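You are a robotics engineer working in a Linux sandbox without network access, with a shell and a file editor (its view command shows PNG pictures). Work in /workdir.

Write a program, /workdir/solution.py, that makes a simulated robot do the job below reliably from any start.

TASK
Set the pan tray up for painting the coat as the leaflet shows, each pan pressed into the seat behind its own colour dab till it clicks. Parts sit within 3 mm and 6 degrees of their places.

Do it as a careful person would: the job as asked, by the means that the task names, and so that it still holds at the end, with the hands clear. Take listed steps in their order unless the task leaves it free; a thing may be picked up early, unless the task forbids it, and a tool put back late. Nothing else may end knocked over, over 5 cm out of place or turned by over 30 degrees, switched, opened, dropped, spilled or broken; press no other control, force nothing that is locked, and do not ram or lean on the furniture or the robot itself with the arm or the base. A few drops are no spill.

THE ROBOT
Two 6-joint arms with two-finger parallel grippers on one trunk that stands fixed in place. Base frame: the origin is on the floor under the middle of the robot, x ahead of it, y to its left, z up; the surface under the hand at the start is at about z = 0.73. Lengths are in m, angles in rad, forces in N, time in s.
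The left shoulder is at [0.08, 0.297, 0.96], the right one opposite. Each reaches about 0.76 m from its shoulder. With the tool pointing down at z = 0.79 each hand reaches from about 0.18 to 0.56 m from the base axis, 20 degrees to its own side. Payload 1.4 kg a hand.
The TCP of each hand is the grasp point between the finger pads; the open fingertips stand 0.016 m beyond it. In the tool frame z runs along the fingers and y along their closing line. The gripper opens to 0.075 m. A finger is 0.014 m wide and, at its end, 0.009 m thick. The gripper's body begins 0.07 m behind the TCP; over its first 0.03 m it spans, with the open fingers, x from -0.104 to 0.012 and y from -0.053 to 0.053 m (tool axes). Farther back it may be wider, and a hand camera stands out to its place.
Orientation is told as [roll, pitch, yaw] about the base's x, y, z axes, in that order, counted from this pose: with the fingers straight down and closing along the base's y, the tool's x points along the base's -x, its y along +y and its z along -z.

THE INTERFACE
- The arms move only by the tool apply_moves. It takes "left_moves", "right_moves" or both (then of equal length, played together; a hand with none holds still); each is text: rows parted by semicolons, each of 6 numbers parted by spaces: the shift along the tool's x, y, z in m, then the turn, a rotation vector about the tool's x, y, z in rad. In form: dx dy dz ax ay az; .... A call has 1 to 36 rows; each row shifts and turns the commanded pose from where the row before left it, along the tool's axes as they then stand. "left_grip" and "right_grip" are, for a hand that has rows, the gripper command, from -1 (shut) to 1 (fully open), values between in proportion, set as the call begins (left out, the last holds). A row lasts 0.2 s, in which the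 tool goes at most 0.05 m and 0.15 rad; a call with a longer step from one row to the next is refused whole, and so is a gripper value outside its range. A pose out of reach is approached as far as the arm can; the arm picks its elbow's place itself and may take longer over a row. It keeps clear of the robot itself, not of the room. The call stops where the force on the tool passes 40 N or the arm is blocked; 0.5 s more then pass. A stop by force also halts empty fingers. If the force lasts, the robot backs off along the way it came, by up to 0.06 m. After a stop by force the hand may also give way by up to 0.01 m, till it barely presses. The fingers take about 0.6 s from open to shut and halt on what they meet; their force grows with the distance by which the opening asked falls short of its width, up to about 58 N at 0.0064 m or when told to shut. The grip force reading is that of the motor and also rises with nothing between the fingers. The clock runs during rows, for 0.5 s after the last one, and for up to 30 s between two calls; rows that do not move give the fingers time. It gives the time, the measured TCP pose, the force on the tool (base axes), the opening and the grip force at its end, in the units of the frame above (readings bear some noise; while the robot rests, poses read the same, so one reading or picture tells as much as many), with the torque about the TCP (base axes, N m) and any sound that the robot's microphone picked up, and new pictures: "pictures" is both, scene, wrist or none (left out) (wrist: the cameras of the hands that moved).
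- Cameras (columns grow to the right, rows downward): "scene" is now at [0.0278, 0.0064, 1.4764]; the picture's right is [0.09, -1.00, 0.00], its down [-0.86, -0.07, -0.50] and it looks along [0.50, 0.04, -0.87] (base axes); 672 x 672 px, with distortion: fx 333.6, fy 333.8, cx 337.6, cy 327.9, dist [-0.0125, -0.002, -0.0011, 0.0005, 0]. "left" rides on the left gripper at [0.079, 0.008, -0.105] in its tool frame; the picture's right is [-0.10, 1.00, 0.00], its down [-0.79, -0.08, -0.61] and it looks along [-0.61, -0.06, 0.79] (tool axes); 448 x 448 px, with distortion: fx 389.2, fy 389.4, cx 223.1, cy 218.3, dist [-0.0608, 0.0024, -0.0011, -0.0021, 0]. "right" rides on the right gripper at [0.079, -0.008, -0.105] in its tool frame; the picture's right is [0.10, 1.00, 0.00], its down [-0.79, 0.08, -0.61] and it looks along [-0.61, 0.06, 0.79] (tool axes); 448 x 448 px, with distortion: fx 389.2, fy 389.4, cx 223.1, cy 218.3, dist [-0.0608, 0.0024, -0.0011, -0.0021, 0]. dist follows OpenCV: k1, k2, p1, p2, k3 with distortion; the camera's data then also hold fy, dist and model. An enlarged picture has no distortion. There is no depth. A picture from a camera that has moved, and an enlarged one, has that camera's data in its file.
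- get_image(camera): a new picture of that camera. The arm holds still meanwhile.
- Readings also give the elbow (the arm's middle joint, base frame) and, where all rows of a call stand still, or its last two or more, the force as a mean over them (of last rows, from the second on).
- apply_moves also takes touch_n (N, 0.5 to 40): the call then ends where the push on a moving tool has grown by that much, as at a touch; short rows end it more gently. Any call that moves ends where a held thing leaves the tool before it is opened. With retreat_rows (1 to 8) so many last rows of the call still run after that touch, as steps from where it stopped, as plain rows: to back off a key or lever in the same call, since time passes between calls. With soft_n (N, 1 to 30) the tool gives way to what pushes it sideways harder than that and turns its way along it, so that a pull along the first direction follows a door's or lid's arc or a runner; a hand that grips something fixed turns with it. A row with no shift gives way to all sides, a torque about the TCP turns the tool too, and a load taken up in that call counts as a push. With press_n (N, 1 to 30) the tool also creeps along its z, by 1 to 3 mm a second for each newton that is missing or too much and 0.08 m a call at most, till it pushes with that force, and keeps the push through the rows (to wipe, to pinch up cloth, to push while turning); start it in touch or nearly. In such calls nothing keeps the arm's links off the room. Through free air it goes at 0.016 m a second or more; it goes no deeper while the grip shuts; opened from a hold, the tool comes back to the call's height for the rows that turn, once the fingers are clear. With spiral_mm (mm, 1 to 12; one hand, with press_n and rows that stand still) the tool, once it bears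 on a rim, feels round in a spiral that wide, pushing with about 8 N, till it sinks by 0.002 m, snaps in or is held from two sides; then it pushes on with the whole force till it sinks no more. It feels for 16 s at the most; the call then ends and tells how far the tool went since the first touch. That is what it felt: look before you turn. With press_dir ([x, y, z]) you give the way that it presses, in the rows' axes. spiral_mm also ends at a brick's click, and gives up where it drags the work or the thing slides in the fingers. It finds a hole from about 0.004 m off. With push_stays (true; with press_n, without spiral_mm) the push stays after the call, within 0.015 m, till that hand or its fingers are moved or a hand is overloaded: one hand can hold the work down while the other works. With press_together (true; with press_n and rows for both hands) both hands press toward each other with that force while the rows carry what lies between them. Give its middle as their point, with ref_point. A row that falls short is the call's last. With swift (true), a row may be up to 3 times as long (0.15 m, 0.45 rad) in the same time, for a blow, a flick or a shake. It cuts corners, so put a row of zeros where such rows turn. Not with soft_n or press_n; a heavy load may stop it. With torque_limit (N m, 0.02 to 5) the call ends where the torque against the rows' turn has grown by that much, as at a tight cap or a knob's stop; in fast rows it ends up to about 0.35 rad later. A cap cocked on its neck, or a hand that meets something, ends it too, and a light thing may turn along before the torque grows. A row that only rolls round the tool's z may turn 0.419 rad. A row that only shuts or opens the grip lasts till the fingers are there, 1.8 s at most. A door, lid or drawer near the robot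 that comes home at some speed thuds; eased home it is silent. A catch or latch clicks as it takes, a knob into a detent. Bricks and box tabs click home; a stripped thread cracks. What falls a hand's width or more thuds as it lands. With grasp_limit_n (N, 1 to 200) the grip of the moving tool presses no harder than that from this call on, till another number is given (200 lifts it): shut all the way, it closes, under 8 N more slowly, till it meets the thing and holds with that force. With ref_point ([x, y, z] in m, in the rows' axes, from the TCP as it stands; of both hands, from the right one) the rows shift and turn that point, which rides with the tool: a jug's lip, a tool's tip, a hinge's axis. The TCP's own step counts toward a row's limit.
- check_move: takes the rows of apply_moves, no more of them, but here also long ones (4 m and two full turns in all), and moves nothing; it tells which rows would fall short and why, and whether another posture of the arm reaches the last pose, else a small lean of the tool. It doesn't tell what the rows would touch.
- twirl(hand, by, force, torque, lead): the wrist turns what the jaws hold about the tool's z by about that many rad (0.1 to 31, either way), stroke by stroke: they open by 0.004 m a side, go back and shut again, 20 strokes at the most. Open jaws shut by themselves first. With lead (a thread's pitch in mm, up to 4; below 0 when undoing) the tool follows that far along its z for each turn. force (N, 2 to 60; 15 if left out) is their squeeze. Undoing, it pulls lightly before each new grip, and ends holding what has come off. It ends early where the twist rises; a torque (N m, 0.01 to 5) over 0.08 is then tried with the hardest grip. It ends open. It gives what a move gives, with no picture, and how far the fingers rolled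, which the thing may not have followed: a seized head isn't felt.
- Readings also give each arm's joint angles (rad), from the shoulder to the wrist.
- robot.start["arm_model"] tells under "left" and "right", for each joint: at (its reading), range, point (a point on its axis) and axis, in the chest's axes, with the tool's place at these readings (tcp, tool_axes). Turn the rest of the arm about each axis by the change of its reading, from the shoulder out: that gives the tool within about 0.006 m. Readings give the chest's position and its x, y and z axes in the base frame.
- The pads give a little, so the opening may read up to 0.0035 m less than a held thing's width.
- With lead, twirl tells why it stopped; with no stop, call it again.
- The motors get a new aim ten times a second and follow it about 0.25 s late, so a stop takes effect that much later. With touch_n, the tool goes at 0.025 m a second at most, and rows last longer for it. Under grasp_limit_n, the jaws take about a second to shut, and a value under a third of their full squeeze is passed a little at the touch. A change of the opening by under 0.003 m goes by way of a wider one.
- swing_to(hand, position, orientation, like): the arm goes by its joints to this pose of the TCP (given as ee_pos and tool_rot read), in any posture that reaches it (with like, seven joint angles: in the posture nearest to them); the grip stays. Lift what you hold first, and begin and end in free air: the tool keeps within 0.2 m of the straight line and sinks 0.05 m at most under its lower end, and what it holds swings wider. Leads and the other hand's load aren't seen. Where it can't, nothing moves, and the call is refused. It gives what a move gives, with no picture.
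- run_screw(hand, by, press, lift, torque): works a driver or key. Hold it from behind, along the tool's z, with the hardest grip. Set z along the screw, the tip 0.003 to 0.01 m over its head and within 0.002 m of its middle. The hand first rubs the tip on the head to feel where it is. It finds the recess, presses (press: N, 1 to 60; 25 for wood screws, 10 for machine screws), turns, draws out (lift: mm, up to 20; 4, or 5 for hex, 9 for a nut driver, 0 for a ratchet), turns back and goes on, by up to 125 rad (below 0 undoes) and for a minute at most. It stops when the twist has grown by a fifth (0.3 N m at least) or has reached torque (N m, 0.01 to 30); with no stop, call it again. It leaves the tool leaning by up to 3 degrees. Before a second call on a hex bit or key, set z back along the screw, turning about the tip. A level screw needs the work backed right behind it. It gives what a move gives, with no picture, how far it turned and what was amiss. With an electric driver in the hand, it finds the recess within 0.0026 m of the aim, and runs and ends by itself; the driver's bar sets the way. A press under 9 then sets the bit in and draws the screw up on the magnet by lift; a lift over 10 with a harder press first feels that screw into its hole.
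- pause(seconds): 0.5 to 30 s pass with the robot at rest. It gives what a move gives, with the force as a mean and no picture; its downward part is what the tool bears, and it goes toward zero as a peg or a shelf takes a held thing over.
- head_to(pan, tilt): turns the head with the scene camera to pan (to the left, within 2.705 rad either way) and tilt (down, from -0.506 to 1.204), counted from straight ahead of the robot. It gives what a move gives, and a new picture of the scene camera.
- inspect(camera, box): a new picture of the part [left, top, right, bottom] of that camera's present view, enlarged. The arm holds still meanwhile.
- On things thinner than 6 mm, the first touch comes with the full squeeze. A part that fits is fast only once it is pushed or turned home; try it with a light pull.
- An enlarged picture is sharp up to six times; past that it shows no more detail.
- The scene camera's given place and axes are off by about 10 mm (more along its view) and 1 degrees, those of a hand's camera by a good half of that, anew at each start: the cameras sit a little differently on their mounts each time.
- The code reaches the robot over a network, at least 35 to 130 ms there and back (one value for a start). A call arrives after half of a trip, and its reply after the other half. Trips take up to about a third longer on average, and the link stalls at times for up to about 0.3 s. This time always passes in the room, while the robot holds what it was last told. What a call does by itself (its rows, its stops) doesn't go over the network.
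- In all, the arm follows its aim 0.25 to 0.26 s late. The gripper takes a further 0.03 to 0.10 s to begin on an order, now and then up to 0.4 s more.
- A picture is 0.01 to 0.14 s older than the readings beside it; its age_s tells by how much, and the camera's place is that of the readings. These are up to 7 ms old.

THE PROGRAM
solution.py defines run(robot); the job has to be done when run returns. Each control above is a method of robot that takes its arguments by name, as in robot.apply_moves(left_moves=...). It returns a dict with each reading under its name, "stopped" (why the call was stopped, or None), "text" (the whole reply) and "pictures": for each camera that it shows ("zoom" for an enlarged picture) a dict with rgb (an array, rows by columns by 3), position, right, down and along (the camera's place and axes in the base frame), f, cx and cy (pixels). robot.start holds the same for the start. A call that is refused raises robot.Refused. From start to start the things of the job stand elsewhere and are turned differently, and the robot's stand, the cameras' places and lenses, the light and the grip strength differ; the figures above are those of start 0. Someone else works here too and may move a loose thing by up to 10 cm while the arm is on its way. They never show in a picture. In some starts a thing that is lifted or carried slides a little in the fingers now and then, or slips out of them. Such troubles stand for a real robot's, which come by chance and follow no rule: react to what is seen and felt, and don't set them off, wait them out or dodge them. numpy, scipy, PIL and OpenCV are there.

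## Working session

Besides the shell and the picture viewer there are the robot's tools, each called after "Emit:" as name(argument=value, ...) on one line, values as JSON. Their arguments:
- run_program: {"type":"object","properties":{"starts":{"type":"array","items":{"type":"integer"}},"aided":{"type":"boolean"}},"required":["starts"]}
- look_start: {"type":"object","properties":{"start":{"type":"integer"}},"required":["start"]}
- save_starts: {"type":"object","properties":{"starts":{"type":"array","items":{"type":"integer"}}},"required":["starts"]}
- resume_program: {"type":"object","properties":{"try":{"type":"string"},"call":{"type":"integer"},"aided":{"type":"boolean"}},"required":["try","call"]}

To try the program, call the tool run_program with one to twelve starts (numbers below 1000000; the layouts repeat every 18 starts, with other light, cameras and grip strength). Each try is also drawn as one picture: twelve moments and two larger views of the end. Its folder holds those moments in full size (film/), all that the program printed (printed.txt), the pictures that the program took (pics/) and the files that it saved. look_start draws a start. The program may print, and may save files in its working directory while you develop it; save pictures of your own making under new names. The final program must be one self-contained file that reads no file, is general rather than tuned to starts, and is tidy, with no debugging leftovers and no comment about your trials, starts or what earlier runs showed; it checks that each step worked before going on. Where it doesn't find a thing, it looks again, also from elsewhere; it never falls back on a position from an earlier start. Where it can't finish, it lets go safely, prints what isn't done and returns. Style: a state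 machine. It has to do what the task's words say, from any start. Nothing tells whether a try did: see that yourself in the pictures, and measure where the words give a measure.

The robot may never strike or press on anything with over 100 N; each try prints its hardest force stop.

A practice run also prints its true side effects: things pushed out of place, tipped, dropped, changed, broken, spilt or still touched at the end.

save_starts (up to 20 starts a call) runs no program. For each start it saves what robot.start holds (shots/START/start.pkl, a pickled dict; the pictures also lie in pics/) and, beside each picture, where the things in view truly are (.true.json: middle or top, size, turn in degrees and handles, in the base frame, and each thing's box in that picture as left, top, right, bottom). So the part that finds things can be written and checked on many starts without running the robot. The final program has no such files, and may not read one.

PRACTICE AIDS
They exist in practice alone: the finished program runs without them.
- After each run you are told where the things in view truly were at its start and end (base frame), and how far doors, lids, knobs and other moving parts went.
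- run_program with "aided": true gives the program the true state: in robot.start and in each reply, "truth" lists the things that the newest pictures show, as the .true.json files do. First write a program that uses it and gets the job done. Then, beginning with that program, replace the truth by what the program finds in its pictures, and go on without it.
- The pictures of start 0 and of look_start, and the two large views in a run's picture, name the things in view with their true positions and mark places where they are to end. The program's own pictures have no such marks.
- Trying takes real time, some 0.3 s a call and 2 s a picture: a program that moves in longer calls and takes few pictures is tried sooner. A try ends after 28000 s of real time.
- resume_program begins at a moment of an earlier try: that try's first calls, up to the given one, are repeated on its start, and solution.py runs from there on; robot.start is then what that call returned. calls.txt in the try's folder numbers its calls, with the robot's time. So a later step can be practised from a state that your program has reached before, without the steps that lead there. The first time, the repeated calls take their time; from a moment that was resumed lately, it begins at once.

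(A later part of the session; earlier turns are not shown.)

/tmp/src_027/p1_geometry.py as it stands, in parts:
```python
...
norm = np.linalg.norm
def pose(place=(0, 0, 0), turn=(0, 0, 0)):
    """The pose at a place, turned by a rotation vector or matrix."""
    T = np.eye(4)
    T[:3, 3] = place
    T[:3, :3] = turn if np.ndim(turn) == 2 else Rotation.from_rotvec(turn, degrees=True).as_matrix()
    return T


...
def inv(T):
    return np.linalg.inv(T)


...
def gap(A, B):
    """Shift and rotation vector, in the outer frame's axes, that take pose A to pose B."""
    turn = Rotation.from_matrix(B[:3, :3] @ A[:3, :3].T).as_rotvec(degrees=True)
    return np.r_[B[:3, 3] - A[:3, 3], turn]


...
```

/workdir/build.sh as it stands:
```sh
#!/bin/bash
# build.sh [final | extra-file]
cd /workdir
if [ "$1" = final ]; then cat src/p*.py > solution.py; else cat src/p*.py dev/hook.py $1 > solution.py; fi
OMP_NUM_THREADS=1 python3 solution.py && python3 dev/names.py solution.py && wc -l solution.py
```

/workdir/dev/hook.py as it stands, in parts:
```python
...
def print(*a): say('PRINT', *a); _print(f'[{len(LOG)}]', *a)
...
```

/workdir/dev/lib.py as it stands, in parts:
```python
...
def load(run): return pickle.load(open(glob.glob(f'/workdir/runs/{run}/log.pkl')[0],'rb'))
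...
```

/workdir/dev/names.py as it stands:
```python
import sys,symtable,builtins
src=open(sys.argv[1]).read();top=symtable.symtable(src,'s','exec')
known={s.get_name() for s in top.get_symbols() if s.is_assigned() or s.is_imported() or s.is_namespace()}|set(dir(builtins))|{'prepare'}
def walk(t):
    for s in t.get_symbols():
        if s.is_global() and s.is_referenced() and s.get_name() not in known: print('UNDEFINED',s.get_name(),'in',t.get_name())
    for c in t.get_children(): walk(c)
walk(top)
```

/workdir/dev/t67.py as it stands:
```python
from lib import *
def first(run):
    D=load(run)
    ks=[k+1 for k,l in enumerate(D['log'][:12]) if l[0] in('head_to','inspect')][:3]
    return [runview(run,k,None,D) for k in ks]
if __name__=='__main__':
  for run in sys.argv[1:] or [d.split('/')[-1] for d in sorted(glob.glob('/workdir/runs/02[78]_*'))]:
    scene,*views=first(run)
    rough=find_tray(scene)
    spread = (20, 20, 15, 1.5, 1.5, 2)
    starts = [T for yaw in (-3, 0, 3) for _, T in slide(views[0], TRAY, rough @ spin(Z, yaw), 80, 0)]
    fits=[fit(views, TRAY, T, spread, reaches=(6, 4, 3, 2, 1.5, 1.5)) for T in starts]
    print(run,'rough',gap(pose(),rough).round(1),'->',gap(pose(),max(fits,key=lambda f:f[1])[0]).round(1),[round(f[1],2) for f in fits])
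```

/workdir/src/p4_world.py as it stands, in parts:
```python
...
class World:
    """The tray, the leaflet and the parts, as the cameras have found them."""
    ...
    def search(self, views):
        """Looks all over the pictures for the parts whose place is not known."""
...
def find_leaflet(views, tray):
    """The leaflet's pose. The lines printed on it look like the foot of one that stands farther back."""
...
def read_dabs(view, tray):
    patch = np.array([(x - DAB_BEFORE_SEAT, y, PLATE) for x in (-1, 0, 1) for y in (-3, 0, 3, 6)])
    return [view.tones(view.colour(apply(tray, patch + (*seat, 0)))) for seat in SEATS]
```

```bash
cd /workdir/dev; cat > t73.py <<'EOF'
from t67 import *
runs=[d.split('/')[-1] for d in sorted(glob.glob('/workdir/runs/'+sys.argv[2]))]
for run in runs[int(sys.argv[1])::2]:
    t0=time.process_time()
    views,tray=pickle.load(open(f'/tmp/first_{run}.pkl','rb'))
    lf=find_leaflet(views,tray);w=World(tray,lf,read_dabs(views[0],tray));w.search(views)
    s=next(s for s in load(run)['snap'] if s['name']=='start')
    rel=lambda tray,T:(inv(tray)@T)[:2,3]
    bad=[]
    for k,p in enumerate(w.parts):
        c=[rel(s['tray'],T) for j,T in enumerate(s['Ts']) if T is not None and (j==k or {j,k}=={10,11})]
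        if p.T is None: bad.append(p.name+' missing')
        elif not c or min(norm(rel(tray,p.T)-x) for x in c)>6: bad.append(f'{p.name} {p.T[:3,3].round(0)} was {[(tray@pose((*x,0)))[:2,3].round(0) for x in c]}')
    print(run,'leaflet',gap(pose(),inv(tray)@lf)[[0,1,5]].round(0),bad,round(time.process_time()-t0),flush=True)
EOF
export OMP_NUM_THREADS=1; (timeout 575 python3 t73.py 0 '02[78]_*' > /tmp/a.txt &  timeout 575 python3 t73.py 1 '02[78]_*' > /tmp/b.txt; wait); cat /tmp/a.txt /tmp/b.txt | sort
```

```text
027_start100 leaflet [223. -53.  -1.] [] 31
027_start101 leaflet [216.  -2.  -1.] ['pan 1 of the back row [533. 347. 745.] was [array([538., 350.])]', 'back dipper [325. -75. 745.] was [array([333., -76.]), array([ 331., -268.])]'] 30
027_start102 leaflet [222.  68. -10.] [] 31
027_start103 leaflet [229. -16.  10.] ['pan 1 of the back row [427. 395. 745.] was [array([427., 385.])]', 'pan 2 of the back row [278. 278. 745.] was [array([281., 269.])]', 'pan 3 of the back row [352. 336. 745.] was [array([354., 327.])]', 'pan 4 of the back row [352. 394. 745.] was [array([353., 383.])]', 'pan 5 of the back row [338. 276. 745.] was [array([339., 269.])]', 'pan 1 of the front row [428. 279. 745.] was [array([428., 273.])]', 'pan 2 of the front row [278. 336. 745.] was [array([280., 325.])]', 'pan 3 of the front row [277. 393. 745.] was [array([280., 381.])]', 'pan 4 of the front row [495. 402. 745.] was [array([495., 393.])]', 'pan 5 of the front row [439. 337. 745.] was [array([438., 329.])]', 'back dipper [ 409. -144.  753.] was [array([ 223., -150.]), array([ 410., -138.])]', 'front dipper [ 220. -155.  750.] was [array([ 223., -150.]), array([ 410., -138.])]', 'mixing dish [ 516. -309.  739.] was [array([ 517., -300.])]', 'brush rest [ 403. -279.  747.] was [array([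 403., -268.])]', 'blue brush [ 287. -162.  751.] was [array([ 289., -156.])]', 'yellow brush [ 348. -162.  751.] was [array([ 349., -155.])]'] 34
027_start104 leaflet [197.  -6.  -5.] [] 37
027_start105 leaflet [213.  31.  -4.] [] 36
027_start106 leaflet [212. -80.   6.] [] 38
027_start107 leaflet [226.  45. -11.] [] 39
027_start108 leaflet [221.   3.   8.] ['front dipper [ 701. -282.  745.] was [array([ 460., -210.]), array([ 696., -278.])]'] 44
027_start14 leaflet [197.  -6.  -5.] [] 43
028_start109 leaflet [221.  -7.  -3.] [] 42
028_start110 leaflet [212. -16.   1.] [] 45
028_start111 leaflet [210. -46.   1.] [] 43
028_start112 leaflet [223. -55.  -4.] [] 47
028_start113 leaflet [212. -33.   4.] [] 49
028_start114 leaflet [212.  28.  -9.] [] 48
028_start115 leaflet [210. -46.   8.] ['pan 1 of the back row [423. 309. 745.] was [array([424., 291.])]', 'pan 2 of the back row [272. 194. 745.] was [array([282., 179.])]', 'pan 3 of the back row [348. 252. 745.] was [array([352., 235.])]', 'pan 4 of the back row [348. 309. 745.] was [array([353., 289.])]', 'pan 5 of the back row [347. 194. 745.] was [array([351., 181.])]', 'pan 1 of the front row [422. 194. 745.] was [array([654.,  26.])]', 'pan 2 of the front row [266. 263. 745.] was [array([736., -49.])]', 'pan 3 of the front row [273. 310. 745.] was [array([280., 286.])]', 'pan 4 of the front row [503. 327. 745.] was [array([ 668., -134.])]', 'pan 5 of the front row [422. 251. 745.] was [array([426., 237.])]', 'back dipper [ 494. -246.  753.] was [array([ 490., -227.]), array([ 511., -236.])]', 'front dipper [ 497. -360.  750.] was [array([ 490., -227.]), array([ 511., -236.])]', 'mixing dish [ 399. -208.  747.] was [array([ 402., -194.])]', 'brush rest [ 295. -365.  742.] was [array([ 301., -334.])]', 'blue brush [ 275.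 -244.  751.] was [array([ 285., -218.])]', 'yellow brush [ 336. -245.  751.] was [array([ 342., -220.])]'] 31
028_start116 leaflet [222.  49.  10.] [] 36
028_start117 leaflet [212.  81.  -4.] [] 35
028_start118 leaflet [223. -54.  -1.] [] 35
028_start119 leaflet [212.  -1.  -1.] [] 46
028_start123 leaflet [213.  31.  -4.] [] 45
```

```bash
cd /workdir; ./build.sh; rm -rf /tmp/src_029; cp -r src /tmp/src_029; df -h /workdir | tail -1
```

```text
1974 solution.py
/dev/vda        252G  4.2G   77G   6% /
```

Emit:
run_program(starts=[124,125,126,127,128,129,130,131,132,133,134,135])

```text
start 124: the program ran to its end; ended at 1039 s after 747 calls; force stops 0; side effects: none; picture: runs/029_start124/film.png
truly, at the start (base frame, m): steel dipper middle [0.494, -0.216, 0.753], turned -74.0 degrees; steel dipper middle [0.383, -0.444, 0.745], turned -27.0 degrees; mixing dish middle [0.265, -0.057, 0.746], turned -23.0 degrees; blue sable brush middle [0.326, -0.272, 0.751], turned 180.0 degrees; yellow sable brush middle [0.386, -0.272, 0.751], turned 180.0 degrees; olive green pan middle [0.32, 0.285, 0.745], turned -90.0 degrees; ultramarine blue pan middle [0.32, 0.227, 0.745], turned -90.0 degrees; lemon yellow pan middle [0.32, 0.169, 0.745], turned -90.0 degrees; crimson red pan middle [0.395, 0.285, 0.745], turned -90.0 degrees; chestnut orange pan middle [0.412, 0.223, 0.745], turned -159.0 degrees; rose pink pan middle [0.395, 0.169, 0.745], turned -90.0 degrees; white pan middle [0.47, 0.285, 0.745], turned -90.0 degrees; black pan middle [0.482, 0.223, 0.745], turned -167.0 degrees; violet pan middle [0.47, 0.169, 0.745], turned -90.0 degrees; umber brown pan middle [0.545, 0.285, 0.745], turned -90.0 degrees; pan tray middle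 [0.45, -0.02, 0.755], turned -90.0 degrees
truly, at the end (base frame, m): steel dipper middle [0.519, -0.118, 0.764], turned -44.0 degrees; steel dipper middle [0.458, -0.117, 0.764], turned 34.0 degrees; mixing dish middle [0.391, -0.118, 0.758], turned 132.0 degrees; black brush rest middle [0.386, 0.032, 0.761], turned 90.0 degrees; blue sable brush middle [0.4, 0.006, 0.77], turned -179.0 degrees; yellow sable brush middle [0.372, 0.006, 0.77], turned -180.0 degrees; olive green pan middle [0.454, 0.014, 0.756], turned -90.0 degrees; ultramarine blue pan middle [0.454, 0.051, 0.756], turned -90.0 degrees; lemon yellow pan middle [0.518, 0.051, 0.756], turned -90.0 degrees; crimson red pan middle [0.518, -0.023, 0.756], turned 90.0 degrees; chestnut orange pan middle [0.518, 0.014, 0.756], turned -90.0 degrees; rose pink pan middle [0.518, -0.06, 0.756], turned -90.0 degrees; white pan middle [0.518, 0.088, 0.756], turned -90.0 degrees; black pan middle [0.454, -0.06, 0.756], turned -90.0 degrees; violet pan middle [0.454, 0.088, 0.756], turned -91.0 degrees; umber brown pan middle [0.454, -0.023, 0.756], turned 90.0 degrees
[600] brush rest: it does not go into its seat
real 2077 cpu 241 calls 747 catches 10 pops 0

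start 125: the program ran to its end; ended at 877 s after 617 calls; force stops 0; side effects: none; picture: runs/029_start125/film.png
truly, at the start (base frame, m): steel dipper middle [0.456, -0.363, 0.753], turned 106.0 degrees; steel dipper middle [0.527, -0.332, 0.753], turned -87.0 degrees; black brush rest middle [0.328, -0.149, 0.75], turned -167.0 degrees; blue sable brush middle [0.326, -0.272, 0.751], turned -180.0 degrees; yellow sable brush middle [0.386, -0.272, 0.751], turned -180.0 degrees; olive green pan middle [0.301, 0.269, 0.745], turned 84.0 degrees; ultramarine blue pan middle [0.32, 0.227, 0.745], turned -90.0 degrees; lemon yellow pan middle [0.32, 0.169, 0.745], turned -90.0 degrees; crimson red pan middle [0.395, 0.285, 0.745], turned -90.0 degrees; chestnut orange pan middle [0.401, 0.214, 0.745], turned 104.0 degrees; rose pink pan middle [0.395, 0.169, 0.745], turned -90.0 degrees; white pan middle [0.47, 0.285, 0.745], turned -90.0 degrees; black pan middle [0.47, 0.227, 0.745], turned -90.0 degrees; violet pan middle [0.47, 0.169, 0.745], turned -90.0 degrees; umber brown pan middle [0.545, 0.285, 0.745], turned -90.0 degrees; pan tray middle [0.45, -0.02, 0.755], turned -90.0 degrees
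truly, at the end (base frame, m): steel dipper middle [0.459, -0.117, 0.764], turned -74.0 degrees; steel dipper middle [0.518, -0.117, 0.764], turned -86.0 degrees; mixing dish middle [0.391, -0.118, 0.758], turned 111.0 degrees; black brush rest middle [0.386, 0.032, 0.761], turned 90.0 degrees; blue sable brush middle [0.4, 0.006, 0.77], turned -179.0 degrees; yellow sable brush middle [0.372, 0.004, 0.77], turned -180.0 degrees; olive green pan middle [0.454, 0.014, 0.756], turned 90.0 degrees; ultramarine blue pan middle [0.454, 0.051, 0.756], turned -90.0 degrees; lemon yellow pan middle [0.518, 0.051, 0.756], turned -90.0 degrees; crimson red pan middle [0.518, -0.023, 0.756], turned -90.0 degrees; chestnut orange pan middle [0.518, 0.014, 0.756], turned 90.0 degrees; rose pink pan middle [0.518, -0.06, 0.756], turned -90.0 degrees; white pan middle [0.518, 0.088, 0.756], turned -90.0 degrees; black pan middle [0.454, -0.06, 0.756], turned -90.0 degrees; violet pan middle [0.454, 0.088, 0.756], turned 90.0 degrees; umber brown pan middle [0.454, -0.023, 0.756], turned -90.0 degrees
real 1841 cpu 206 calls 617 catches 10 pops 0

start 126: the program ran to its end; ended at 850 s after 565 calls; force stops 0; side effects: none; picture: runs/029_start126/film.png
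truly, at the start (base frame, m): steel dipper middle [0.466, -0.22, 0.753], turned 25.0 degrees; mixing dish middle [0.535, -0.164, 0.747], turned -10.0 degrees; black brush rest middle [0.279, -0.041, 0.75], turned -45.0 degrees; blue sable brush middle [0.326, -0.222, 0.751], turned -180.0 degrees; yellow sable brush middle [0.386, -0.222, 0.751], turned -180.0 degrees; olive green pan middle [0.32, 0.335, 0.745], turned -90.0 degrees; ultramarine blue pan middle [0.32, 0.277, 0.745], turned -90.0 degrees; lemon yellow pan middle [0.32, 0.219, 0.745], turned -90.0 degrees; crimson red pan middle [0.395, 0.335, 0.745], turned -90.0 degrees; chestnut orange pan middle [0.395, 0.277, 0.745], turned -90.0 degrees; rose pink pan middle [0.395, 0.219, 0.745], turned -90.0 degrees; white pan middle [0.47, 0.335, 0.745], turned -90.0 degrees; black pan middle [0.47, 0.277, 0.745], turned -90.0 degrees; violet pan middle [0.463, 0.201, 0.745], turned -112.0 degrees; umber brown pan middle [0.545, 0.335, 0.745], turned -90.0 degrees; pan tray middle [0.45, 0.03, 0.755], turned -90.0 degrees
truly, at the end (base frame, m): steel dipper middle [0.459, -0.068, 0.764], turned -18.0 degrees; steel dipper middle [0.518, -0.067, 0.764], turned 10.0 degrees; mixing dish middle [0.39, -0.067, 0.758], turned -157.0 degrees; black brush rest middle [0.386, 0.083, 0.761], turned -90.0 degrees; blue sable brush middle [0.4, 0.055, 0.77], turned -178.0 degrees; yellow sable brush middle [0.372, 0.055, 0.77], turned 0.0 degrees; olive green pan middle [0.454, 0.064, 0.756], turned 90.0 degrees; ultramarine blue pan middle [0.454, 0.101, 0.756], turned -90.0 degrees; lemon yellow pan middle [0.518, 0.101, 0.756], turned -90.0 degrees; crimson red pan middle [0.518, 0.027, 0.756], turned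 -90.0 degrees; chestnut orange pan middle [0.518, 0.064, 0.756], turned -90.0 degrees; rose pink pan middle [0.518, -0.01, 0.756], turned 91.0 degrees; white pan middle [0.518, 0.138, 0.756], turned -90.0 degrees; black pan middle [0.454, -0.01, 0.756], turned -90.0 degrees; violet pan middle [0.454, 0.138, 0.756], turned -90.0 degrees; umber brown pan middle [0.454, 0.027, 0.756], turned 90.0 degrees
real 1764 cpu 189 calls 565 catches 10 pops 1

start 127: the program ran to its end; ended at 1202 s after 825 calls; force stops 0; side effects: none; picture: runs/029_start127/film.png
truly, at the start (base frame, m): steel dipper middle [0.53, -0.309, 0.753], turned -16.0 degrees; mixing dish middle [0.356, -0.064, 0.744], turned -125.0 degrees; black brush rest middle [0.685, -0.03, 0.75], turned 156.0 degrees; blue sable brush middle [0.426, -0.222, 0.751], turned 180.0 degrees; yellow sable brush middle [0.486, -0.222, 0.751], turned 180.0 degrees; olive green pan middle [0.44, 0.335, 0.745], turned -94.0 degrees; ultramarine blue pan middle [0.42, 0.277, 0.745], turned -90.0 degrees; lemon yellow pan middle [0.42, 0.219, 0.745], turned -90.0 degrees; crimson red pan middle [0.495, 0.335, 0.745], turned -90.0 degrees; chestnut orange pan middle [0.495, 0.277, 0.745], turned -90.0 degrees; rose pink pan middle [0.495, 0.219, 0.745], turned -90.0 degrees; white pan middle [0.59, 0.335, 0.745], turned 177.0 degrees; black pan middle [0.57, 0.277, 0.745], turned -90.0 degrees; violet pan middle [0.57, 0.219, 0.745], turned -90.0 degrees; umber brown pan middle [0.642, 0.352, 0.745], turned 84.0 degrees; pan tray work mat middle [0.54, 0.03, 0.742], turned -90.0 degrees
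truly, at the end (base frame, m): steel dipper middle [0.558, -0.067, 0.764], turned 69.0 degrees; steel dipper middle [0.619, -0.068, 0.764], turned 154.0 degrees; mixing dish middle [0.491, -0.068, 0.758], turned 112.0 degrees; black brush rest middle [0.487, 0.083, 0.761], turned 90.0 degrees; blue sable brush middle [0.501, 0.056, 0.77], turned -1.0 degrees; yellow sable brush middle [0.473, 0.056, 0.77], turned -178.0 degrees; olive green pan middle [0.554, 0.064, 0.756], turned -90.0 degrees; ultramarine blue pan middle [0.554, 0.101, 0.756], turned -90.0 degrees; lemon yellow pan middle [0.618, 0.101, 0.756], turned -90.0 degrees; crimson red pan middle [0.618, 0.027, 0.756], turned -91.0 degrees; chestnut orange pan middle [0.618, 0.064, 0.756], turned -90.0 degrees; rose pink pan middle [0.618, -0.01, 0.756], turned -90.0 degrees; white pan middle [0.618, 0.138, 0.756], turned -90.0 degrees; black pan middle [0.554, -0.01, 0.756], turned 91.0 degrees; violet pan middle [0.554, 0.138, 0.756], turned -90.0 degrees; umber brown pan middle [0.554, 0.027, 0.756], turned 89.0 degrees
[142] pan 2 of the back row: it sits badly in the fingers
real 2172 cpu 243 calls 825 catches 10 pops 4

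start 128: the program ran to its end; ended at 940 s after 615 calls; force stops 0; side effects: none; picture: runs/029_start128/film.png
truly, at the start (base frame, m): steel dipper middle [0.495, -0.137, 0.753], turned -16.0 degrees; mixing dish middle [0.34, 0.191, 0.747], turned -50.0 degrees; blue sable brush middle [0.376, -0.122, 0.751], turned 180.0 degrees; yellow sable brush middle [0.436, -0.122, 0.751], turned 180.0 degrees; olive green pan middle [0.37, 0.435, 0.745], turned -90.0 degrees; ultramarine blue pan middle [0.37, 0.377, 0.745], turned -90.0 degrees; lemon yellow pan middle [0.37, 0.319, 0.745], turned -90.0 degrees; crimson red pan middle [0.445, 0.435, 0.745], turned -90.0 degrees; chestnut orange pan middle [0.445, 0.377, 0.745], turned -90.0 degrees; rose pink pan middle [0.445, 0.319, 0.745], turned -90.0 degrees; white pan middle [0.52, 0.435, 0.745], turned -90.0 degrees; black pan middle [0.52, 0.377, 0.745], turned -90.0 degrees; violet pan middle [0.52, 0.319, 0.745], turned -90.0 degrees; umber brown pan middle [0.582, 0.419, 0.745], turned 150.0 degrees; pan tray work mat middle [0.49, 0.13, 0.742], turned -90.0 degrees; pan tray middle [0.5, 0.13, 0.755], turned -90.0 degrees
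truly, at the end (base frame, m): steel dipper middle [0.569, 0.032, 0.764], turned 145.0 degrees; steel dipper middle [0.509, 0.032, 0.764], turned -62.0 degrees; mixing dish middle [0.441, 0.031, 0.758], turned -96.0 degrees; black brush rest middle [0.436, 0.182, 0.761], turned 90.0 degrees; blue sable brush middle [0.451, 0.155, 0.77], turned -180.0 degrees; yellow sable brush middle [0.423, 0.153, 0.77], turned -180.0 degrees; olive green pan middle [0.504, 0.164, 0.756], turned 90.0 degrees; ultramarine blue pan middle [0.504, 0.201, 0.756], turned 90.0 degrees; lemon yellow pan middle [0.568, 0.201, 0.756], turned -90.0 degrees; crimson red pan middle [0.568, 0.127, 0.756], turned -90.0 degrees; chestnut orange pan middle [0.568, 0.164, 0.756], turned -90.0 degrees; rose pink pan middle [0.568, 0.09, 0.756], turned -90.0 degrees; white pan middle [0.568, 0.238, 0.756], turned -90.0 degrees; black pan middle [0.504, 0.09, 0.756], turned 90.0 degrees; violet pan middle [0.504, 0.238, 0.756], turned -91.0 degrees; umber brown pan middle [0.504, 0.127, 0.756], turned 90.0 degrees
[579] yellow brush: it does not sit in its seat
real 1884 cpu 209 calls 615 catches 10 pops 0

start 129: the program ran to its end; ended at 747 s after 549 calls; force stops 0; side effects: none; picture: runs/029_start129/film.png
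truly, at the start (base frame, m): steel dipper middle [0.633, -0.122, 0.753], turned 88.0 degrees; mixing dish middle [0.358, -0.127, 0.744], turned 162.0 degrees; black brush rest middle [0.569, -0.309, 0.742], turned -178.0 degrees; blue sable brush middle [0.426, -0.172, 0.751], turned -180.0 degrees; yellow sable brush middle [0.486, -0.172, 0.751], turned -180.0 degrees; olive green pan middle [0.42, 0.385, 0.745], turned -90.0 degrees; ultramarine blue pan middle [0.42, 0.327, 0.745], turned -90.0 degrees; lemon yellow pan middle [0.42, 0.269, 0.745], turned -90.0 degrees; crimson red pan middle [0.495, 0.385, 0.745], turned -90.0 degrees; chestnut orange pan middle [0.478, 0.331, 0.745], turned -11.0 degrees; rose pink pan middle [0.495, 0.269, 0.745], turned -90.0 degrees; white pan middle [0.582, 0.373, 0.745], turned -134.0 degrees; black pan middle [0.57, 0.327, 0.745], turned -90.0 degrees; violet pan middle [0.57, 0.269, 0.745], turned -90.0 degrees; umber brown pan middle [0.645, 0.385, 0.745], turned -90.0 degrees; pan tray work mat middle [0.54, 0.08, 0.742], turned -90.0 degrees
truly, at the end (base frame, m): steel dipper middle [0.559, -0.017, 0.764], turned 104.0 degrees; steel dipper middle [0.618, -0.017, 0.764], turned 22.0 degrees; mixing dish middle [0.491, -0.017, 0.758], turned -116.0 degrees; black brush rest middle [0.487, 0.133, 0.761], turned -90.0 degrees; blue sable brush middle [0.501, 0.105, 0.77], turned 0.0 degrees; yellow sable brush middle [0.473, 0.105, 0.77], turned -1.0 degrees; olive green pan middle [0.554, 0.114, 0.756], turned -90.0 degrees; ultramarine blue pan middle [0.554, 0.151, 0.756], turned -90.0 degrees; lemon yellow pan middle [0.618, 0.151, 0.756], turned -90.0 degrees; crimson red pan middle [0.618, 0.077, 0.756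], turned -90.0 degrees; chestnut orange pan middle [0.618, 0.114, 0.756], turned -90.0 degrees; rose pink pan middle [0.618, 0.04, 0.756], turned -90.0 degrees; white pan middle [0.618, 0.188, 0.756], turned -90.0 degrees; black pan middle [0.554, 0.04, 0.756], turned -90.0 degrees; violet pan middle [0.554, 0.188, 0.756], turned -90.0 degrees; umber brown pan middle [0.554, 0.077, 0.756], turned -90.0 degrees
real 1641 cpu 168 calls 549 catches 10 pops 0

start 130: the program ran to its end; ended at 1370 s after 954 calls; force stops 0; side effects: none; picture: runs/029_start130/film.png
truly, at the start (base frame, m): steel dipper middle [0.594, -0.391, 0.745], turned -11.0 degrees; steel dipper middle [0.691, -0.317, 0.753], turned -177.0 degrees; mixing dish middle [0.577, -0.28, 0.747], turned -4.0 degrees; black brush rest middle [0.408, -0.086, 0.75], turned -52.0 degrees; blue sable brush middle [0.426, -0.272, 0.751], turned -180.0 degrees; yellow sable brush middle [0.486, -0.272, 0.751], turned -180.0 degrees; olive green pan middle [0.42, 0.285, 0.745], turned -90.0 degrees; ultramarine blue pan middle [0.42, 0.227, 0.745], turned -90.0 degrees; lemon yellow pan middle [0.407, 0.17, 0.745], turned -169.0 degrees; crimson red pan middle [0.495, 0.285, 0.745], turned -90.0 degrees; chestnut orange pan middle [0.495, 0.227, 0.745], turned -90.0 degrees; rose pink pan middle [0.51, 0.162, 0.745], turned -157.0 degrees; white pan middle [0.57, 0.285, 0.745], turned -90.0 degrees; black pan middle [0.57, 0.227, 0.745], turned -90.0 degrees; violet pan middle [0.584, 0.162, 0.745], turned -49.0 degrees; umber brown pan middle [0.655, 0.269, 0.745], turned -76.0 degrees
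truly, at the end (base frame, m): steel dipper middle [0.559, -0.118, 0.764], turned 27.0 degrees; steel dipper middle [0.619, -0.118, 0.764], turned -157.0 degrees; mixing dish middle [0.491, -0.118, 0.758], turned 2.0 degrees; black brush rest middle [0.487, 0.033, 0.761], turned 90.0 degrees; blue sable brush middle [0.501, 0.004, 0.77], turned -1.0 degrees; yellow sable brush middle [0.474, 0.005, 0.77], turned -172.0 degrees; olive green pan middle [0.555, 0.014, 0.756], turned -90.0 degrees; ultramarine blue pan middle [0.555, 0.051, 0.756], turned -90.0 degrees; lemon yellow pan middle [0.619, 0.051, 0.756], turned -90.0 degrees; crimson red pan middle [0.619, -0.023, 0.756], turned 90.0 degrees; chestnut orange pan middle [0.619, 0.014, 0.756], turned -90.0 degrees; rose pink pan middle [0.619, -0.06, 0.756], turned 90.0 degrees; white pan middle [0.619, 0.088, 0.756], turned -90.0 degrees; black pan middle [0.555, -0.06, 0.756], turned 90.0 degrees; violet pan middle [0.555, 0.088, 0.756], turned -90.0 degrees; umber brown pan middle [0.555, -0.023, 0.756], turned -90.0 degrees
[308] pan 1 of the front row: it does not click, and is to be set in anew
[442] pan 2 of the back row: it does not click, and is to be set in anew
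[453] pan 2 of the back row: the left hand does not get to its aim
[467] pan 2 of the back row: the left hand does not get to its aim
[482] pan 2 of the back row: the left hand does not get to its aim
[490] pan 2 of the back row: no hand can get hold of it
[495] pan 2 of the back row: no hand can get hold of it
[954] Not done: pan 2 of the back row is not in its place.
real 2386 cpu 276 calls 954 catches 9 pops 3

start 131: the program ran to its end; ended at 910 s after 631 calls; force stops 0; side effects: none; picture: runs/029_start131/film.png
truly, at the start (base frame, m): steel dipper middle [0.363, -0.085, 0.751], turned -172.0 degrees; mixing dish middle [0.586, -0.115, 0.747], turned -40.0 degrees; blue sable brush middle [0.426, -0.172, 0.751], turned -180.0 degrees; yellow sable brush middle [0.486, -0.172, 0.751], turned -180.0 degrees; olive green pan middle [0.42, 0.385, 0.745], turned -90.0 degrees; ultramarine blue pan middle [0.419, 0.336, 0.745], turned 31.0 degrees; lemon yellow pan middle [0.42, 0.269, 0.745], turned -90.0 degrees; crimson red pan middle [0.495, 0.385, 0.745], turned -90.0 degrees; chestnut orange pan middle [0.495, 0.327, 0.745], turned -90.0 degrees; rose pink pan middle [0.495, 0.269, 0.745], turned -90.0 degrees; white pan middle [0.57, 0.385, 0.745], turned -90.0 degrees; black pan middle [0.585, 0.322, 0.745], turned 147.0 degrees; violet pan middle [0.57, 0.269, 0.745], turned -90.0 degrees; umber brown pan middle [0.657, 0.397, 0.745], turned -26.0 degrees; pan tray work mat middle [0.54, 0.08, 0.742], turned -90.0 degrees; pan tray middle [0.55, 0.08, 0.755], turned -90.0 degrees
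truly, at the end (base frame, m): steel dipper middle [0.559, -0.018, 0.764], turned 95.0 degrees; steel dipper middle [0.619, -0.018, 0.764], turned 82.0 degrees; mixing dish middle [0.491, -0.017, 0.758], turned -8.0 degrees; black brush rest middle [0.487, 0.133, 0.761], turned -90.0 degrees; blue sable brush middle [0.501, 0.105, 0.77], turned 180.0 degrees; yellow sable brush middle [0.473, 0.106, 0.77], turned -1.0 degrees; olive green pan middle [0.554, 0.114, 0.756], turned -90.0 degrees; ultramarine blue pan middle [0.554, 0.151, 0.756], turned 90.0 degrees; lemon yellow pan middle [0.618, 0.151, 0.756], turned -90.0 degrees; crimson red pan middle [0.618, 0.077, 0.756], turned -90.0 degrees; chestnut orange pan middle [0.618, 0.114, 0.756], turned -90.0 degrees; rose pink pan middle [0.618, 0.04, 0.756], turned -90.0 degrees; white pan middle [0.618, 0.188, 0.756], turned -90.0 degrees; black pan middle [0.554, 0.04, 0.756], turned 90.0 degrees; violet pan middle [0.554, 0.188, 0.756], turned -90.0 degrees; umber brown pan middle [0.554, 0.077, 0.756], turned 90.0 degrees
real 1861 cpu 225 calls 631 catches 10 pops 1

start 132: the program ran to its end; ended at 823 s after 579 calls; force stops 0; side effects: none; picture: runs/029_start132/film.png
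truly, at the start (base frame, m): steel dipper middle [0.327, -0.02, 0.753], turned 159.0 degrees; steel dipper middle [0.607, -0.123, 0.753], turned 18.0 degrees; mixing dish middle [0.309, -0.178, 0.745], turned 150.0 degrees; blue sable brush middle [0.376, -0.172, 0.751], turned 180.0 degrees; yellow sable brush middle [0.436, -0.172, 0.751], turned 180.0 degrees; olive green pan middle [0.37, 0.385, 0.745], turned -90.0 degrees; ultramarine blue pan middle [0.37, 0.327, 0.745], turned -90.0 degrees; lemon yellow pan middle [0.37, 0.269, 0.745], turned -90.0 degrees; crimson red pan middle [0.445, 0.385, 0.745], turned -90.0 degrees; chestnut orange pan middle [0.445, 0.327, 0.745], turned -90.0 degrees; rose pink pan middle [0.445, 0.269, 0.745], turned -90.0 degrees; white pan middle [0.52, 0.385, 0.745], turned -90.0 degrees; black pan middle [0.533, 0.34, 0.745], turned 92.0 degrees; violet pan middle [0.53, 0.255, 0.745], turned 43.0 degrees; umber brown pan middle [0.6, 0.365, 0.745], turned 120.0 degrees; pan tray work mat middle [0.49, 0.08, 0.742], turned -90.0 degrees
truly, at the end (base frame, m): steel dipper middle [0.509, -0.018, 0.764], turned 69.0 degrees; steel dipper middle [0.569, -0.018, 0.764], turned 31.0 degrees; mixing dish middle [0.44, -0.017, 0.758], turned -137.0 degrees; black brush rest middle [0.437, 0.133, 0.761], turned 90.0 degrees; blue sable brush middle [0.451, 0.105, 0.77], turned -1.0 degrees; yellow sable brush middle [0.423, 0.106, 0.77], turned -1.0 degrees; olive green pan middle [0.504, 0.114, 0.756], turned 90.0 degrees; ultramarine blue pan middle [0.504, 0.151, 0.756], turned 90.0 degrees; lemon yellow pan middle [0.568, 0.151, 0.756], turned -90.0 degrees; crimson red pan middle [0.568, 0.077, 0.756], turned -90.0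 degrees; chestnut orange pan middle [0.568, 0.114, 0.756], turned -90.0 degrees; rose pink pan middle [0.568, 0.04, 0.756], turned -90.0 degrees; white pan middle [0.568, 0.188, 0.756], turned -90.0 degrees; black pan middle [0.504, 0.04, 0.756], turned 90.0 degrees; violet pan middle [0.504, 0.188, 0.756], turned 90.0 degrees; umber brown pan middle [0.504, 0.077, 0.756], turned 90.0 degrees
real 1743 cpu 163 calls 579 catches 10 pops 2

start 133: the program ran to its end; ended at 809 s after 638 calls; force stops 0; side effects: none; picture: runs/029_start133/film.png
truly, at the start (base frame, m): steel dipper middle [0.498, -0.336, 0.749], turned -67.0 degrees; steel dipper middle [0.493, -0.221, 0.753], turned 47.0 degrees; mixing dish middle [0.399, -0.184, 0.747], turned 64.0 degrees; black brush rest middle [0.294, -0.34, 0.746], turned 141.0 degrees; blue sable brush middle [0.276, -0.222, 0.751], turned -180.0 degrees; yellow sable brush middle [0.336, -0.222, 0.751], turned -180.0 degrees; olive green pan middle [0.27, 0.335, 0.745], turned -90.0 degrees; ultramarine blue pan middle [0.263, 0.288, 0.745], turned 127.0 degrees; lemon yellow pan middle [0.27, 0.219, 0.745], turned -90.0 degrees; crimson red pan middle [0.345, 0.335, 0.745], turned -90.0 degrees; chestnut orange pan middle [0.345, 0.277, 0.745], turned -90.0 degrees; rose pink pan middle [0.345, 0.219, 0.745], turned -90.0 degrees; white pan middle [0.42, 0.335, 0.745], turned -90.0 degrees; black pan middle [0.42, 0.277, 0.745], turned -90.0 degrees; violet pan middle [0.42, 0.219, 0.745], turned -90.0 degrees; umber brown pan middle [0.5, 0.353, 0.745], turned 51.0 degrees
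truly, at the end (base frame, m): steel dipper middle [0.409, -0.068, 0.764], turned 124.0 degrees; steel dipper middle [0.468, -0.067, 0.764], turned -91.0 degrees; mixing dish middle [0.339, -0.068, 0.758], turned -49.0 degrees; black brush rest middle [0.336, 0.083, 0.761], turned 90.0 degrees; blue sable brush middle [0.35, 0.055, 0.77], turned -180.0 degrees; yellow sable brush middle [0.322, 0.056, 0.77], turned -180.0 degrees; olive green pan middle [0.404, 0.064, 0.756], turned 90.0 degrees; ultramarine blue pan middle [0.404, 0.101, 0.756], turned 90.0 degrees; lemon yellow pan middle [0.468, 0.101, 0.756], turned -90.0 degrees; crimson red pan middle [0.468, 0.027, 0.756], turned 90.0 degrees; chestnut orange pan middle [0.468, 0.064, 0.756], turned -90.0 degrees; rose pink pan middle [0.468, -0.01, 0.756], turned -90.0 degrees; white pan middle [0.468, 0.138, 0.756], turned -90.0 degrees; black pan middle [0.404, -0.01, 0.756], turned -90.0 degrees; violet pan middle [0.404, 0.138, 0.756], turned -90.0 degrees; umber brown pan middle [0.404, 0.027, 0.756], turned 90.0 degrees
[448] front dipper: it does not go into its seat
real 1814 cpu 161 calls 638 catches 10 pops 0

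start 134: the program ran to its end; ended at 1019 s after 736 calls; force stops 0; side effects: none; picture: runs/029_start134/film.png
truly, at the start (base frame, m): steel dipper middle [0.538, -0.38, 0.75], turned -131.0 degrees; steel dipper middle [0.293, -0.107, 0.753], turned 134.0 degrees; mixing dish middle [0.276, -0.194, 0.747], turned -170.0 degrees; black brush rest middle [0.453, -0.267, 0.75], turned 48.0 degrees; blue sable brush middle [0.326, -0.272, 0.751], turned -180.0 degrees; yellow sable brush middle [0.386, -0.272, 0.751], turned -180.0 degrees; olive green pan middle [0.32, 0.285, 0.745], turned -90.0 degrees; ultramarine blue pan middle [0.34, 0.239, 0.745], turned -22.0 degrees; lemon yellow pan middle [0.32, 0.169, 0.745], turned -90.0 degrees; crimson red pan middle [0.395, 0.285, 0.745], turned -90.0 degrees; chestnut orange pan middle [0.395, 0.227, 0.745], turned -90.0 degrees; rose pink pan middle [0.395, 0.169, 0.745], turned -90.0 degrees; white pan middle [0.453, 0.285, 0.745], turned -120.0 degrees; black pan middle [0.47, 0.227, 0.745], turned -90.0 degrees; violet pan middle [0.457, 0.163, 0.745], turned -40.0 degrees; umber brown pan middle [0.545, 0.285, 0.745], turned -90.0 degrees
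truly, at the end (base frame, m): steel dipper middle [0.519, -0.118, 0.764], turned -104.0 degrees; steel dipper middle [0.459, -0.118, 0.764], turned 161.0 degrees; mixing dish middle [0.391, -0.118, 0.758], turned -81.0 degrees; black brush rest middle [0.387, 0.033, 0.761], turned 90.0 degrees; blue sable brush middle [0.4, 0.004, 0.77], turned -179.0 degrees; yellow sable brush middle [0.373, 0.004, 0.77], turned -180.0 degrees; olive green pan middle [0.454, 0.014, 0.756], turned -90.0 degrees; ultramarine blue pan middle [0.454, 0.051, 0.756], turned -90.0 degrees; lemon yellow pan middle [0.518, 0.051, 0.756], turned -90.0 degrees; crimson red pan middle [0.518, -0.023, 0.756], turned 90.0 degrees; chestnut orange pan middle [0.518, 0.014, 0.756], turned -90.0 degrees; rose pink pan middle [0.518, -0.06, 0.756], turned 90.0 degrees; white pan middle [0.518, 0.088, 0.756], turned -90.0 degrees; black pan middle [0.454, -0.06, 0.756], turned -90.0 degrees; violet pan middle [0.454, 0.088, 0.756], turned -90.0 degrees; umber brown pan middle [0.454, -0.023, 0.756], turned 90.0 degrees
real 2088 cpu 261 calls 736 catches 10 pops 0

start 135: the program ran to its end; ended at 972 s after 675 calls; force stops 0; side effects: none; picture: runs/029_start135/film.png
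truly, at the start (base frame, m): mixing dish middle [0.514, -0.134, 0.747], turned -19.0 degrees; black brush rest middle [0.482, -0.264, 0.75], turned 12.0 degrees; blue sable brush middle [0.326, -0.172, 0.751], turned -180.0 degrees; yellow sable brush middle [0.386, -0.172, 0.751], turned -180.0 degrees; olive green pan middle [0.32, 0.385, 0.745], turned -90.0 degrees; ultramarine blue pan middle [0.32, 0.327, 0.745], turned -90.0 degrees; lemon yellow pan middle [0.32, 0.269, 0.745], turned -90.0 degrees; crimson red pan middle [0.395, 0.385, 0.745], turned -90.0 degrees; chestnut orange pan middle [0.395, 0.327, 0.745], turned -90.0 degrees; rose pink pan middle [0.41, 0.282, 0.745], turned 103.0 degrees; black pan middle [0.484, 0.345, 0.745], turned 83.0 degrees; violet pan middle [0.47, 0.269, 0.745], turned -90.0 degrees; umber brown pan middle [0.545, 0.385, 0.745], turned -90.0 degrees; pan tray middle [0.45, 0.08, 0.755], turned -90.0 degrees; pan tray work mat middle [0.44, 0.08, 0.742], turned -90.0 degrees
truly, at the end (base frame, m): steel dipper middle [0.518, -0.017, 0.764], turned -16.0 degrees; steel dipper middle [0.458, -0.017, 0.764], turned -90.0 degrees; mixing dish middle [0.391, -0.018, 0.758], turned 165.0 degrees; black brush rest middle [0.386, 0.133, 0.761], turned -90.0 degrees; blue sable brush middle [0.401, 0.106, 0.77], turned -177.0 degrees; yellow sable brush middle [0.372, 0.105, 0.77], turned -1.0 degrees; olive green pan middle [0.454, 0.114, 0.756], turned 90.0 degrees; ultramarine blue pan middle [0.454, 0.151, 0.756], turned 90.0 degrees; lemon yellow pan middle [0.518, 0.151, 0.756], turned -90.0 degrees; crimson red pan middle [0.518, 0.077, 0.756], turned 90.0 degrees; chestnut orange pan middle [0.518, 0.114, 0.756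], turned 90.0 degrees; rose pink pan middle [0.518, 0.04, 0.756], turned 90.0 degrees; white pan middle [0.518, 0.188, 0.756], turned 90.0 degrees; black pan middle [0.454, 0.04, 0.756], turned -90.0 degrees; violet pan middle [0.454, 0.188, 0.756], turned -90.0 degrees; umber brown pan middle [0.454, 0.077, 0.756], turned -90.0 degrees
real 2035 cpu 248 calls 675 catches 10 pops 0
```

```bash
cd /workdir; awk -F'[][ ]' '$2>=50 && $2<=500' runs/029_start130/trace.txt | grep -v "feel\|  bearing\|spot" | cut -c1-175
```

```text
[65 t128.7]   MOVE {} F [-4.3, 0.6, 4.0] w 0.0226  heard: snap
[65 t128.7]   sink 9 miss [-0.1  0.8 -1.3] lead [ 1.9  0.8 -8.1] Fz 4.0
[65 t128.7]   pressed: clicked True eased False
[69 t132.4]   check 0.88 off [-0.5  0.1 -0.9  0.1 -1.3  0.8] home True
[69 t132.4] == pan 3 of the back row at [497. 216. 745.] tilt 0: left c27.1 w24/38 lean 40,40 slack 47,13 
[94 t162.9]   MOVE {} F [-1.8, 1.7, 2.4] w 0.0223  heard: snap
[94 t162.9]   sink 10 miss [ 1.9 -0.2 -2.1] lead [-4.1 -1.2 -8.4] Fz 2.4
[94 t162.9]   pressed: clicked True eased False
[98 t166.8]   check 0.90 off [-0.4  0.1 -0.9  0.  -1.3 -0.2] home True
[98 t166.8] == pan 4 of the back row at [497. 274. 745.] tilt 0: left c30.5 w24/38 lean 0,0 slack 33,50 via [402. 151. 745.]
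[121 t197.6]   sink 11 miss [ 0.6  0.3 -0. ] lead [ -0.3   3.  -12.8] Fz 9.0
[128 t207.7] survey tray [550.48 -30.01] 0.91  missing [] doubted []
[128 t207.7] == pan 4 of the back row at [401. 150. 745.] tilt 0: right c27.2 w24/38 lean 40,40 slack 62,28 
[150 t248.6]   MOVE {} F [-1.3, -0.2, 0.0] w 0.0225  heard: snap
[150 t248.6]   sink 6 miss [ 0.9 -0.2 -0.3] lead [-3.5  0.2 -4.6] Fz 0.0
[150 t248.6]   pressed: clicked True eased False
[154 t252.4]   check 0.83 off [ 0.8 -0.  -1.  -0.1  0.7  0.2] home True
[155 t261.6] == pan 5 of the back row at [511. 152. 745.] tilt 0: left c28.8 w24/38 lean 0,0 slack 23,50 via [402. 151. 745.]
[180 t290.2]   sink 13 miss [-0.5 -0.  -0.8] lead [  4.   -4.2 -12.6] Fz 7.9
[186 t298.9] survey tray [550.48 -30.01] 0.90  missing [] doubted []
[186 t298.9] == pan 5 of the back row at [401. 151. 745.] tilt 1: right c25.3 w24/38 lean 40,40 slack 62,46 
[209 t337.1]   MOVE {} F [-2.6, 0.1, 2.9] w 0.0224  heard: snap
[209 t337.1]   sink 8 miss [-0.1  0.6 -0.8] lead [-1.7 -0.2 -6.2] Fz 2.9
[209 t337.1]   pressed: clicked True eased False
[211 t339.9]   MOVE {} F [0.2, 0.4, 0.0] w 0.0275  heard: pop
[213 t340.9]   check 0.85 off [ 0.2  0.   0.3  0.2 -2.7  0.2] home False
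[224 t353.2]   MOVE {} F [-1.9, -0.7, 2.6] w 0.0052  heard: snap
[224 t353.2]   sink 8 miss [ 1.6  1.1 -1.5] lead [-4.2 -2.5 -5.7] Fz 2.6
[227 t357.2]   secure pan 5 of the back row catches 5 clicked 5
[228 t364.1] == pan 1 of the front row at [585. 151. 745.] tilt 0: left c10.2 w24/38 lean 20,20 slack 8,25 
[258 t399.9]   sink 12 miss [ 2.  -0.8  1.8] lead [ -7.6   5.3 -18.5] Fz 3.1
[260 t402.1]   pressed: clicked False eased False
[278 t415.8]   eased: True lead [-1.2  3.1 -2.8]
[285 t422.8]   sink 7 miss [ 0.7 -0.  -1.2] lead [ -2.1   4.1 -19.5] Fz 3.7
[286 t424.1]   pressed: clicked False eased True
[290 t428.3]   check 0.90 off [-0.7 -0.2 -1.2  0.2  0.8 -0.1] home False
[308 t448.9]   sink 14 miss [-0.2 -0.3 -2. ] lead [  2.1   0.4 -23.4] Fz 9.0
[308 t448.9] PRINT pan 1 of the front row: it does not click, and is to be set in anew
[311 t453.1]   secure pan 1 of the front row catches 5 clicked 5
[311 t453.1] == pan 1 of the front row at [555.  78. 756.] tilt 0: left c8.0 w24/38 lean 20,20 slack 25,25 
[319 t463.7]   MOVE {} F [1.7, -0.6, -0.8] w 0.0227  heard: pop
[331 t477.1]   MOVE {} F [1.5, -0.1, -1.2] w 0.0227  heard: snap
[331 t477.1]   sink 6 miss [ 0.   0.1 -1.2] lead [ -1.6   0.6 -11.2] Fz -1.2
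[332 t478.1]   pressed: clicked True eased False
[335 t480.9]   check 0.89 off [-0.3 -0.3 -1.4 -0.2  0.5  0.2] home True
[335 t480.9]   choose
[337 t494.5]   revisit
[338 t494.5]   check 0.88 off [-1.7  0.4 -0.3  0.1 -1.  -0.1] home False
[355 t512.4]   sink 14 miss [ 2.2  1.3 -1.5] lead [-13.2  -5.4 -24.2] Fz 4.8
[358 t516.8]   secure pan 5 of the back row catches 5 clicked 6
[358 t516.8]   choose
[359 t518.8]   revisit
[360 t518.8]   check 0.84 off [-0.2  0.2 -0.7  0.7 -1.  -0.1] home False
[377 t537.0]   sink 14 miss [ 2.   0.8 -1.7] lead [ -9.6  -4.5 -24.2] Fz 5.7
[380 t541.2]   secure pan 4 of the back row catches 5 clicked 6
[380 t541.2]   choose
[382 t555.7]   revisit
[383 t555.7]   check 0.88 off [-0.5  0.1 -0.9  0.3 -0.7 -0.2] home False
[398 t573.2]   sink 11 miss [ 2.1 -0.4 -1.6] lead [-11.5   0.9 -23.9] Fz 4.0
[401 t577.4]   secure pan 3 of the back row catches 5 clicked 6
[401 t577.4]   choose
[402 t579.5]   revisit
[403 t579.5]   check 0.87 off [-0.4  0.1 -0.9  0.5 -1.1  0.6] home False
[423 t601.5]   sink 16 miss [ 1.7 -1.  -2.4] lead [ -8.9   5.3 -24.8] Fz 5.6
[426 t605.9]   secure pan 2 of the back row catches 5 clicked 6
[426 t605.9]   choose
[427 t608.0]   revisit
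[428 t608.0]   check 0.92 off [ 0.4 -0.  -1.   0.3  1.   0.2] home False
[442 t623.5]   sink 11 miss [ 2.2 -1.3 -1.3] lead [ -7.    4.7 -23.3] Fz 3.0
[442 t623.5] PRINT pan 2 of the back row: it does not click, and is to be set in anew
[444 t626.7]   secure pan 1 of the back row catches 5 clicked 5
[444 t626.7] == pan 2 of the back row at [619.  40. 756.] tilt 0: left c28.3 w24/28 lean 35,35 slack 13,13 
[453 t641.7] PRINT pan 2 of the back row: the left hand does not get to its aim
[456 t645.9]   recover
[459 t652.6] survey tray [550.48 -30.01] 0.87  missing [] doubted []
[459 t652.6] == pan 2 of the back row at [619.  40. 755.] tilt 1: left c39.5 w24/28 lean 36,35 slack 18,13 
[467 t671.1] PRINT pan 2 of the back row: the left hand does not get to its aim
[470 t675.1]   recover
[473 t681.8] survey tray [550.48 -30.01] 0.87  missing [] doubted []
[473 t681.8] == pan 2 of the back row at [619.  40. 755.] tilt 2: left c50.2 w24/28 lean 37,35 slack 17,13 
[482 t701.2] PRINT pan 2 of the back row: the left hand does not get to its aim
[485 t705.5]   recover
[488 t712.1] survey tray [550.48 -30.01] 0.87  missing [] doubted []
[488 t712.1] == pan 2 of the back row at [619.  40. 755.] tilt 1: left c45.6 w24/28 lean 51,50 slack 64,65 
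[490 t724.4]   choose
[490 t724.4] PRINT pan 2 of the back row: no hand can get hold of it
[490 t724.4]   recover
[493 t732.4] survey tray [550.48 -30.01] 0.87  missing [] doubted []
[493 t732.4] == pan 2 of the back row at [617.  40. 756.] tilt 0: left c41.3 w24/28 lean 50,50 slack 60,58 
[495 t744.4]   choose
[495 t744.4] PRINT pan 2 of the back row: no hand can get hold of it
[495 t744.4]   recover
[498 t752.4] survey tray [550.48 -30.01] 0.87  missing [] doubted []
[498 t752.4] == pan 2 of the front row at [499. 237. 745.] tilt 1: left c12.6 w24/38 lean 21,20 slack 71,8 
```

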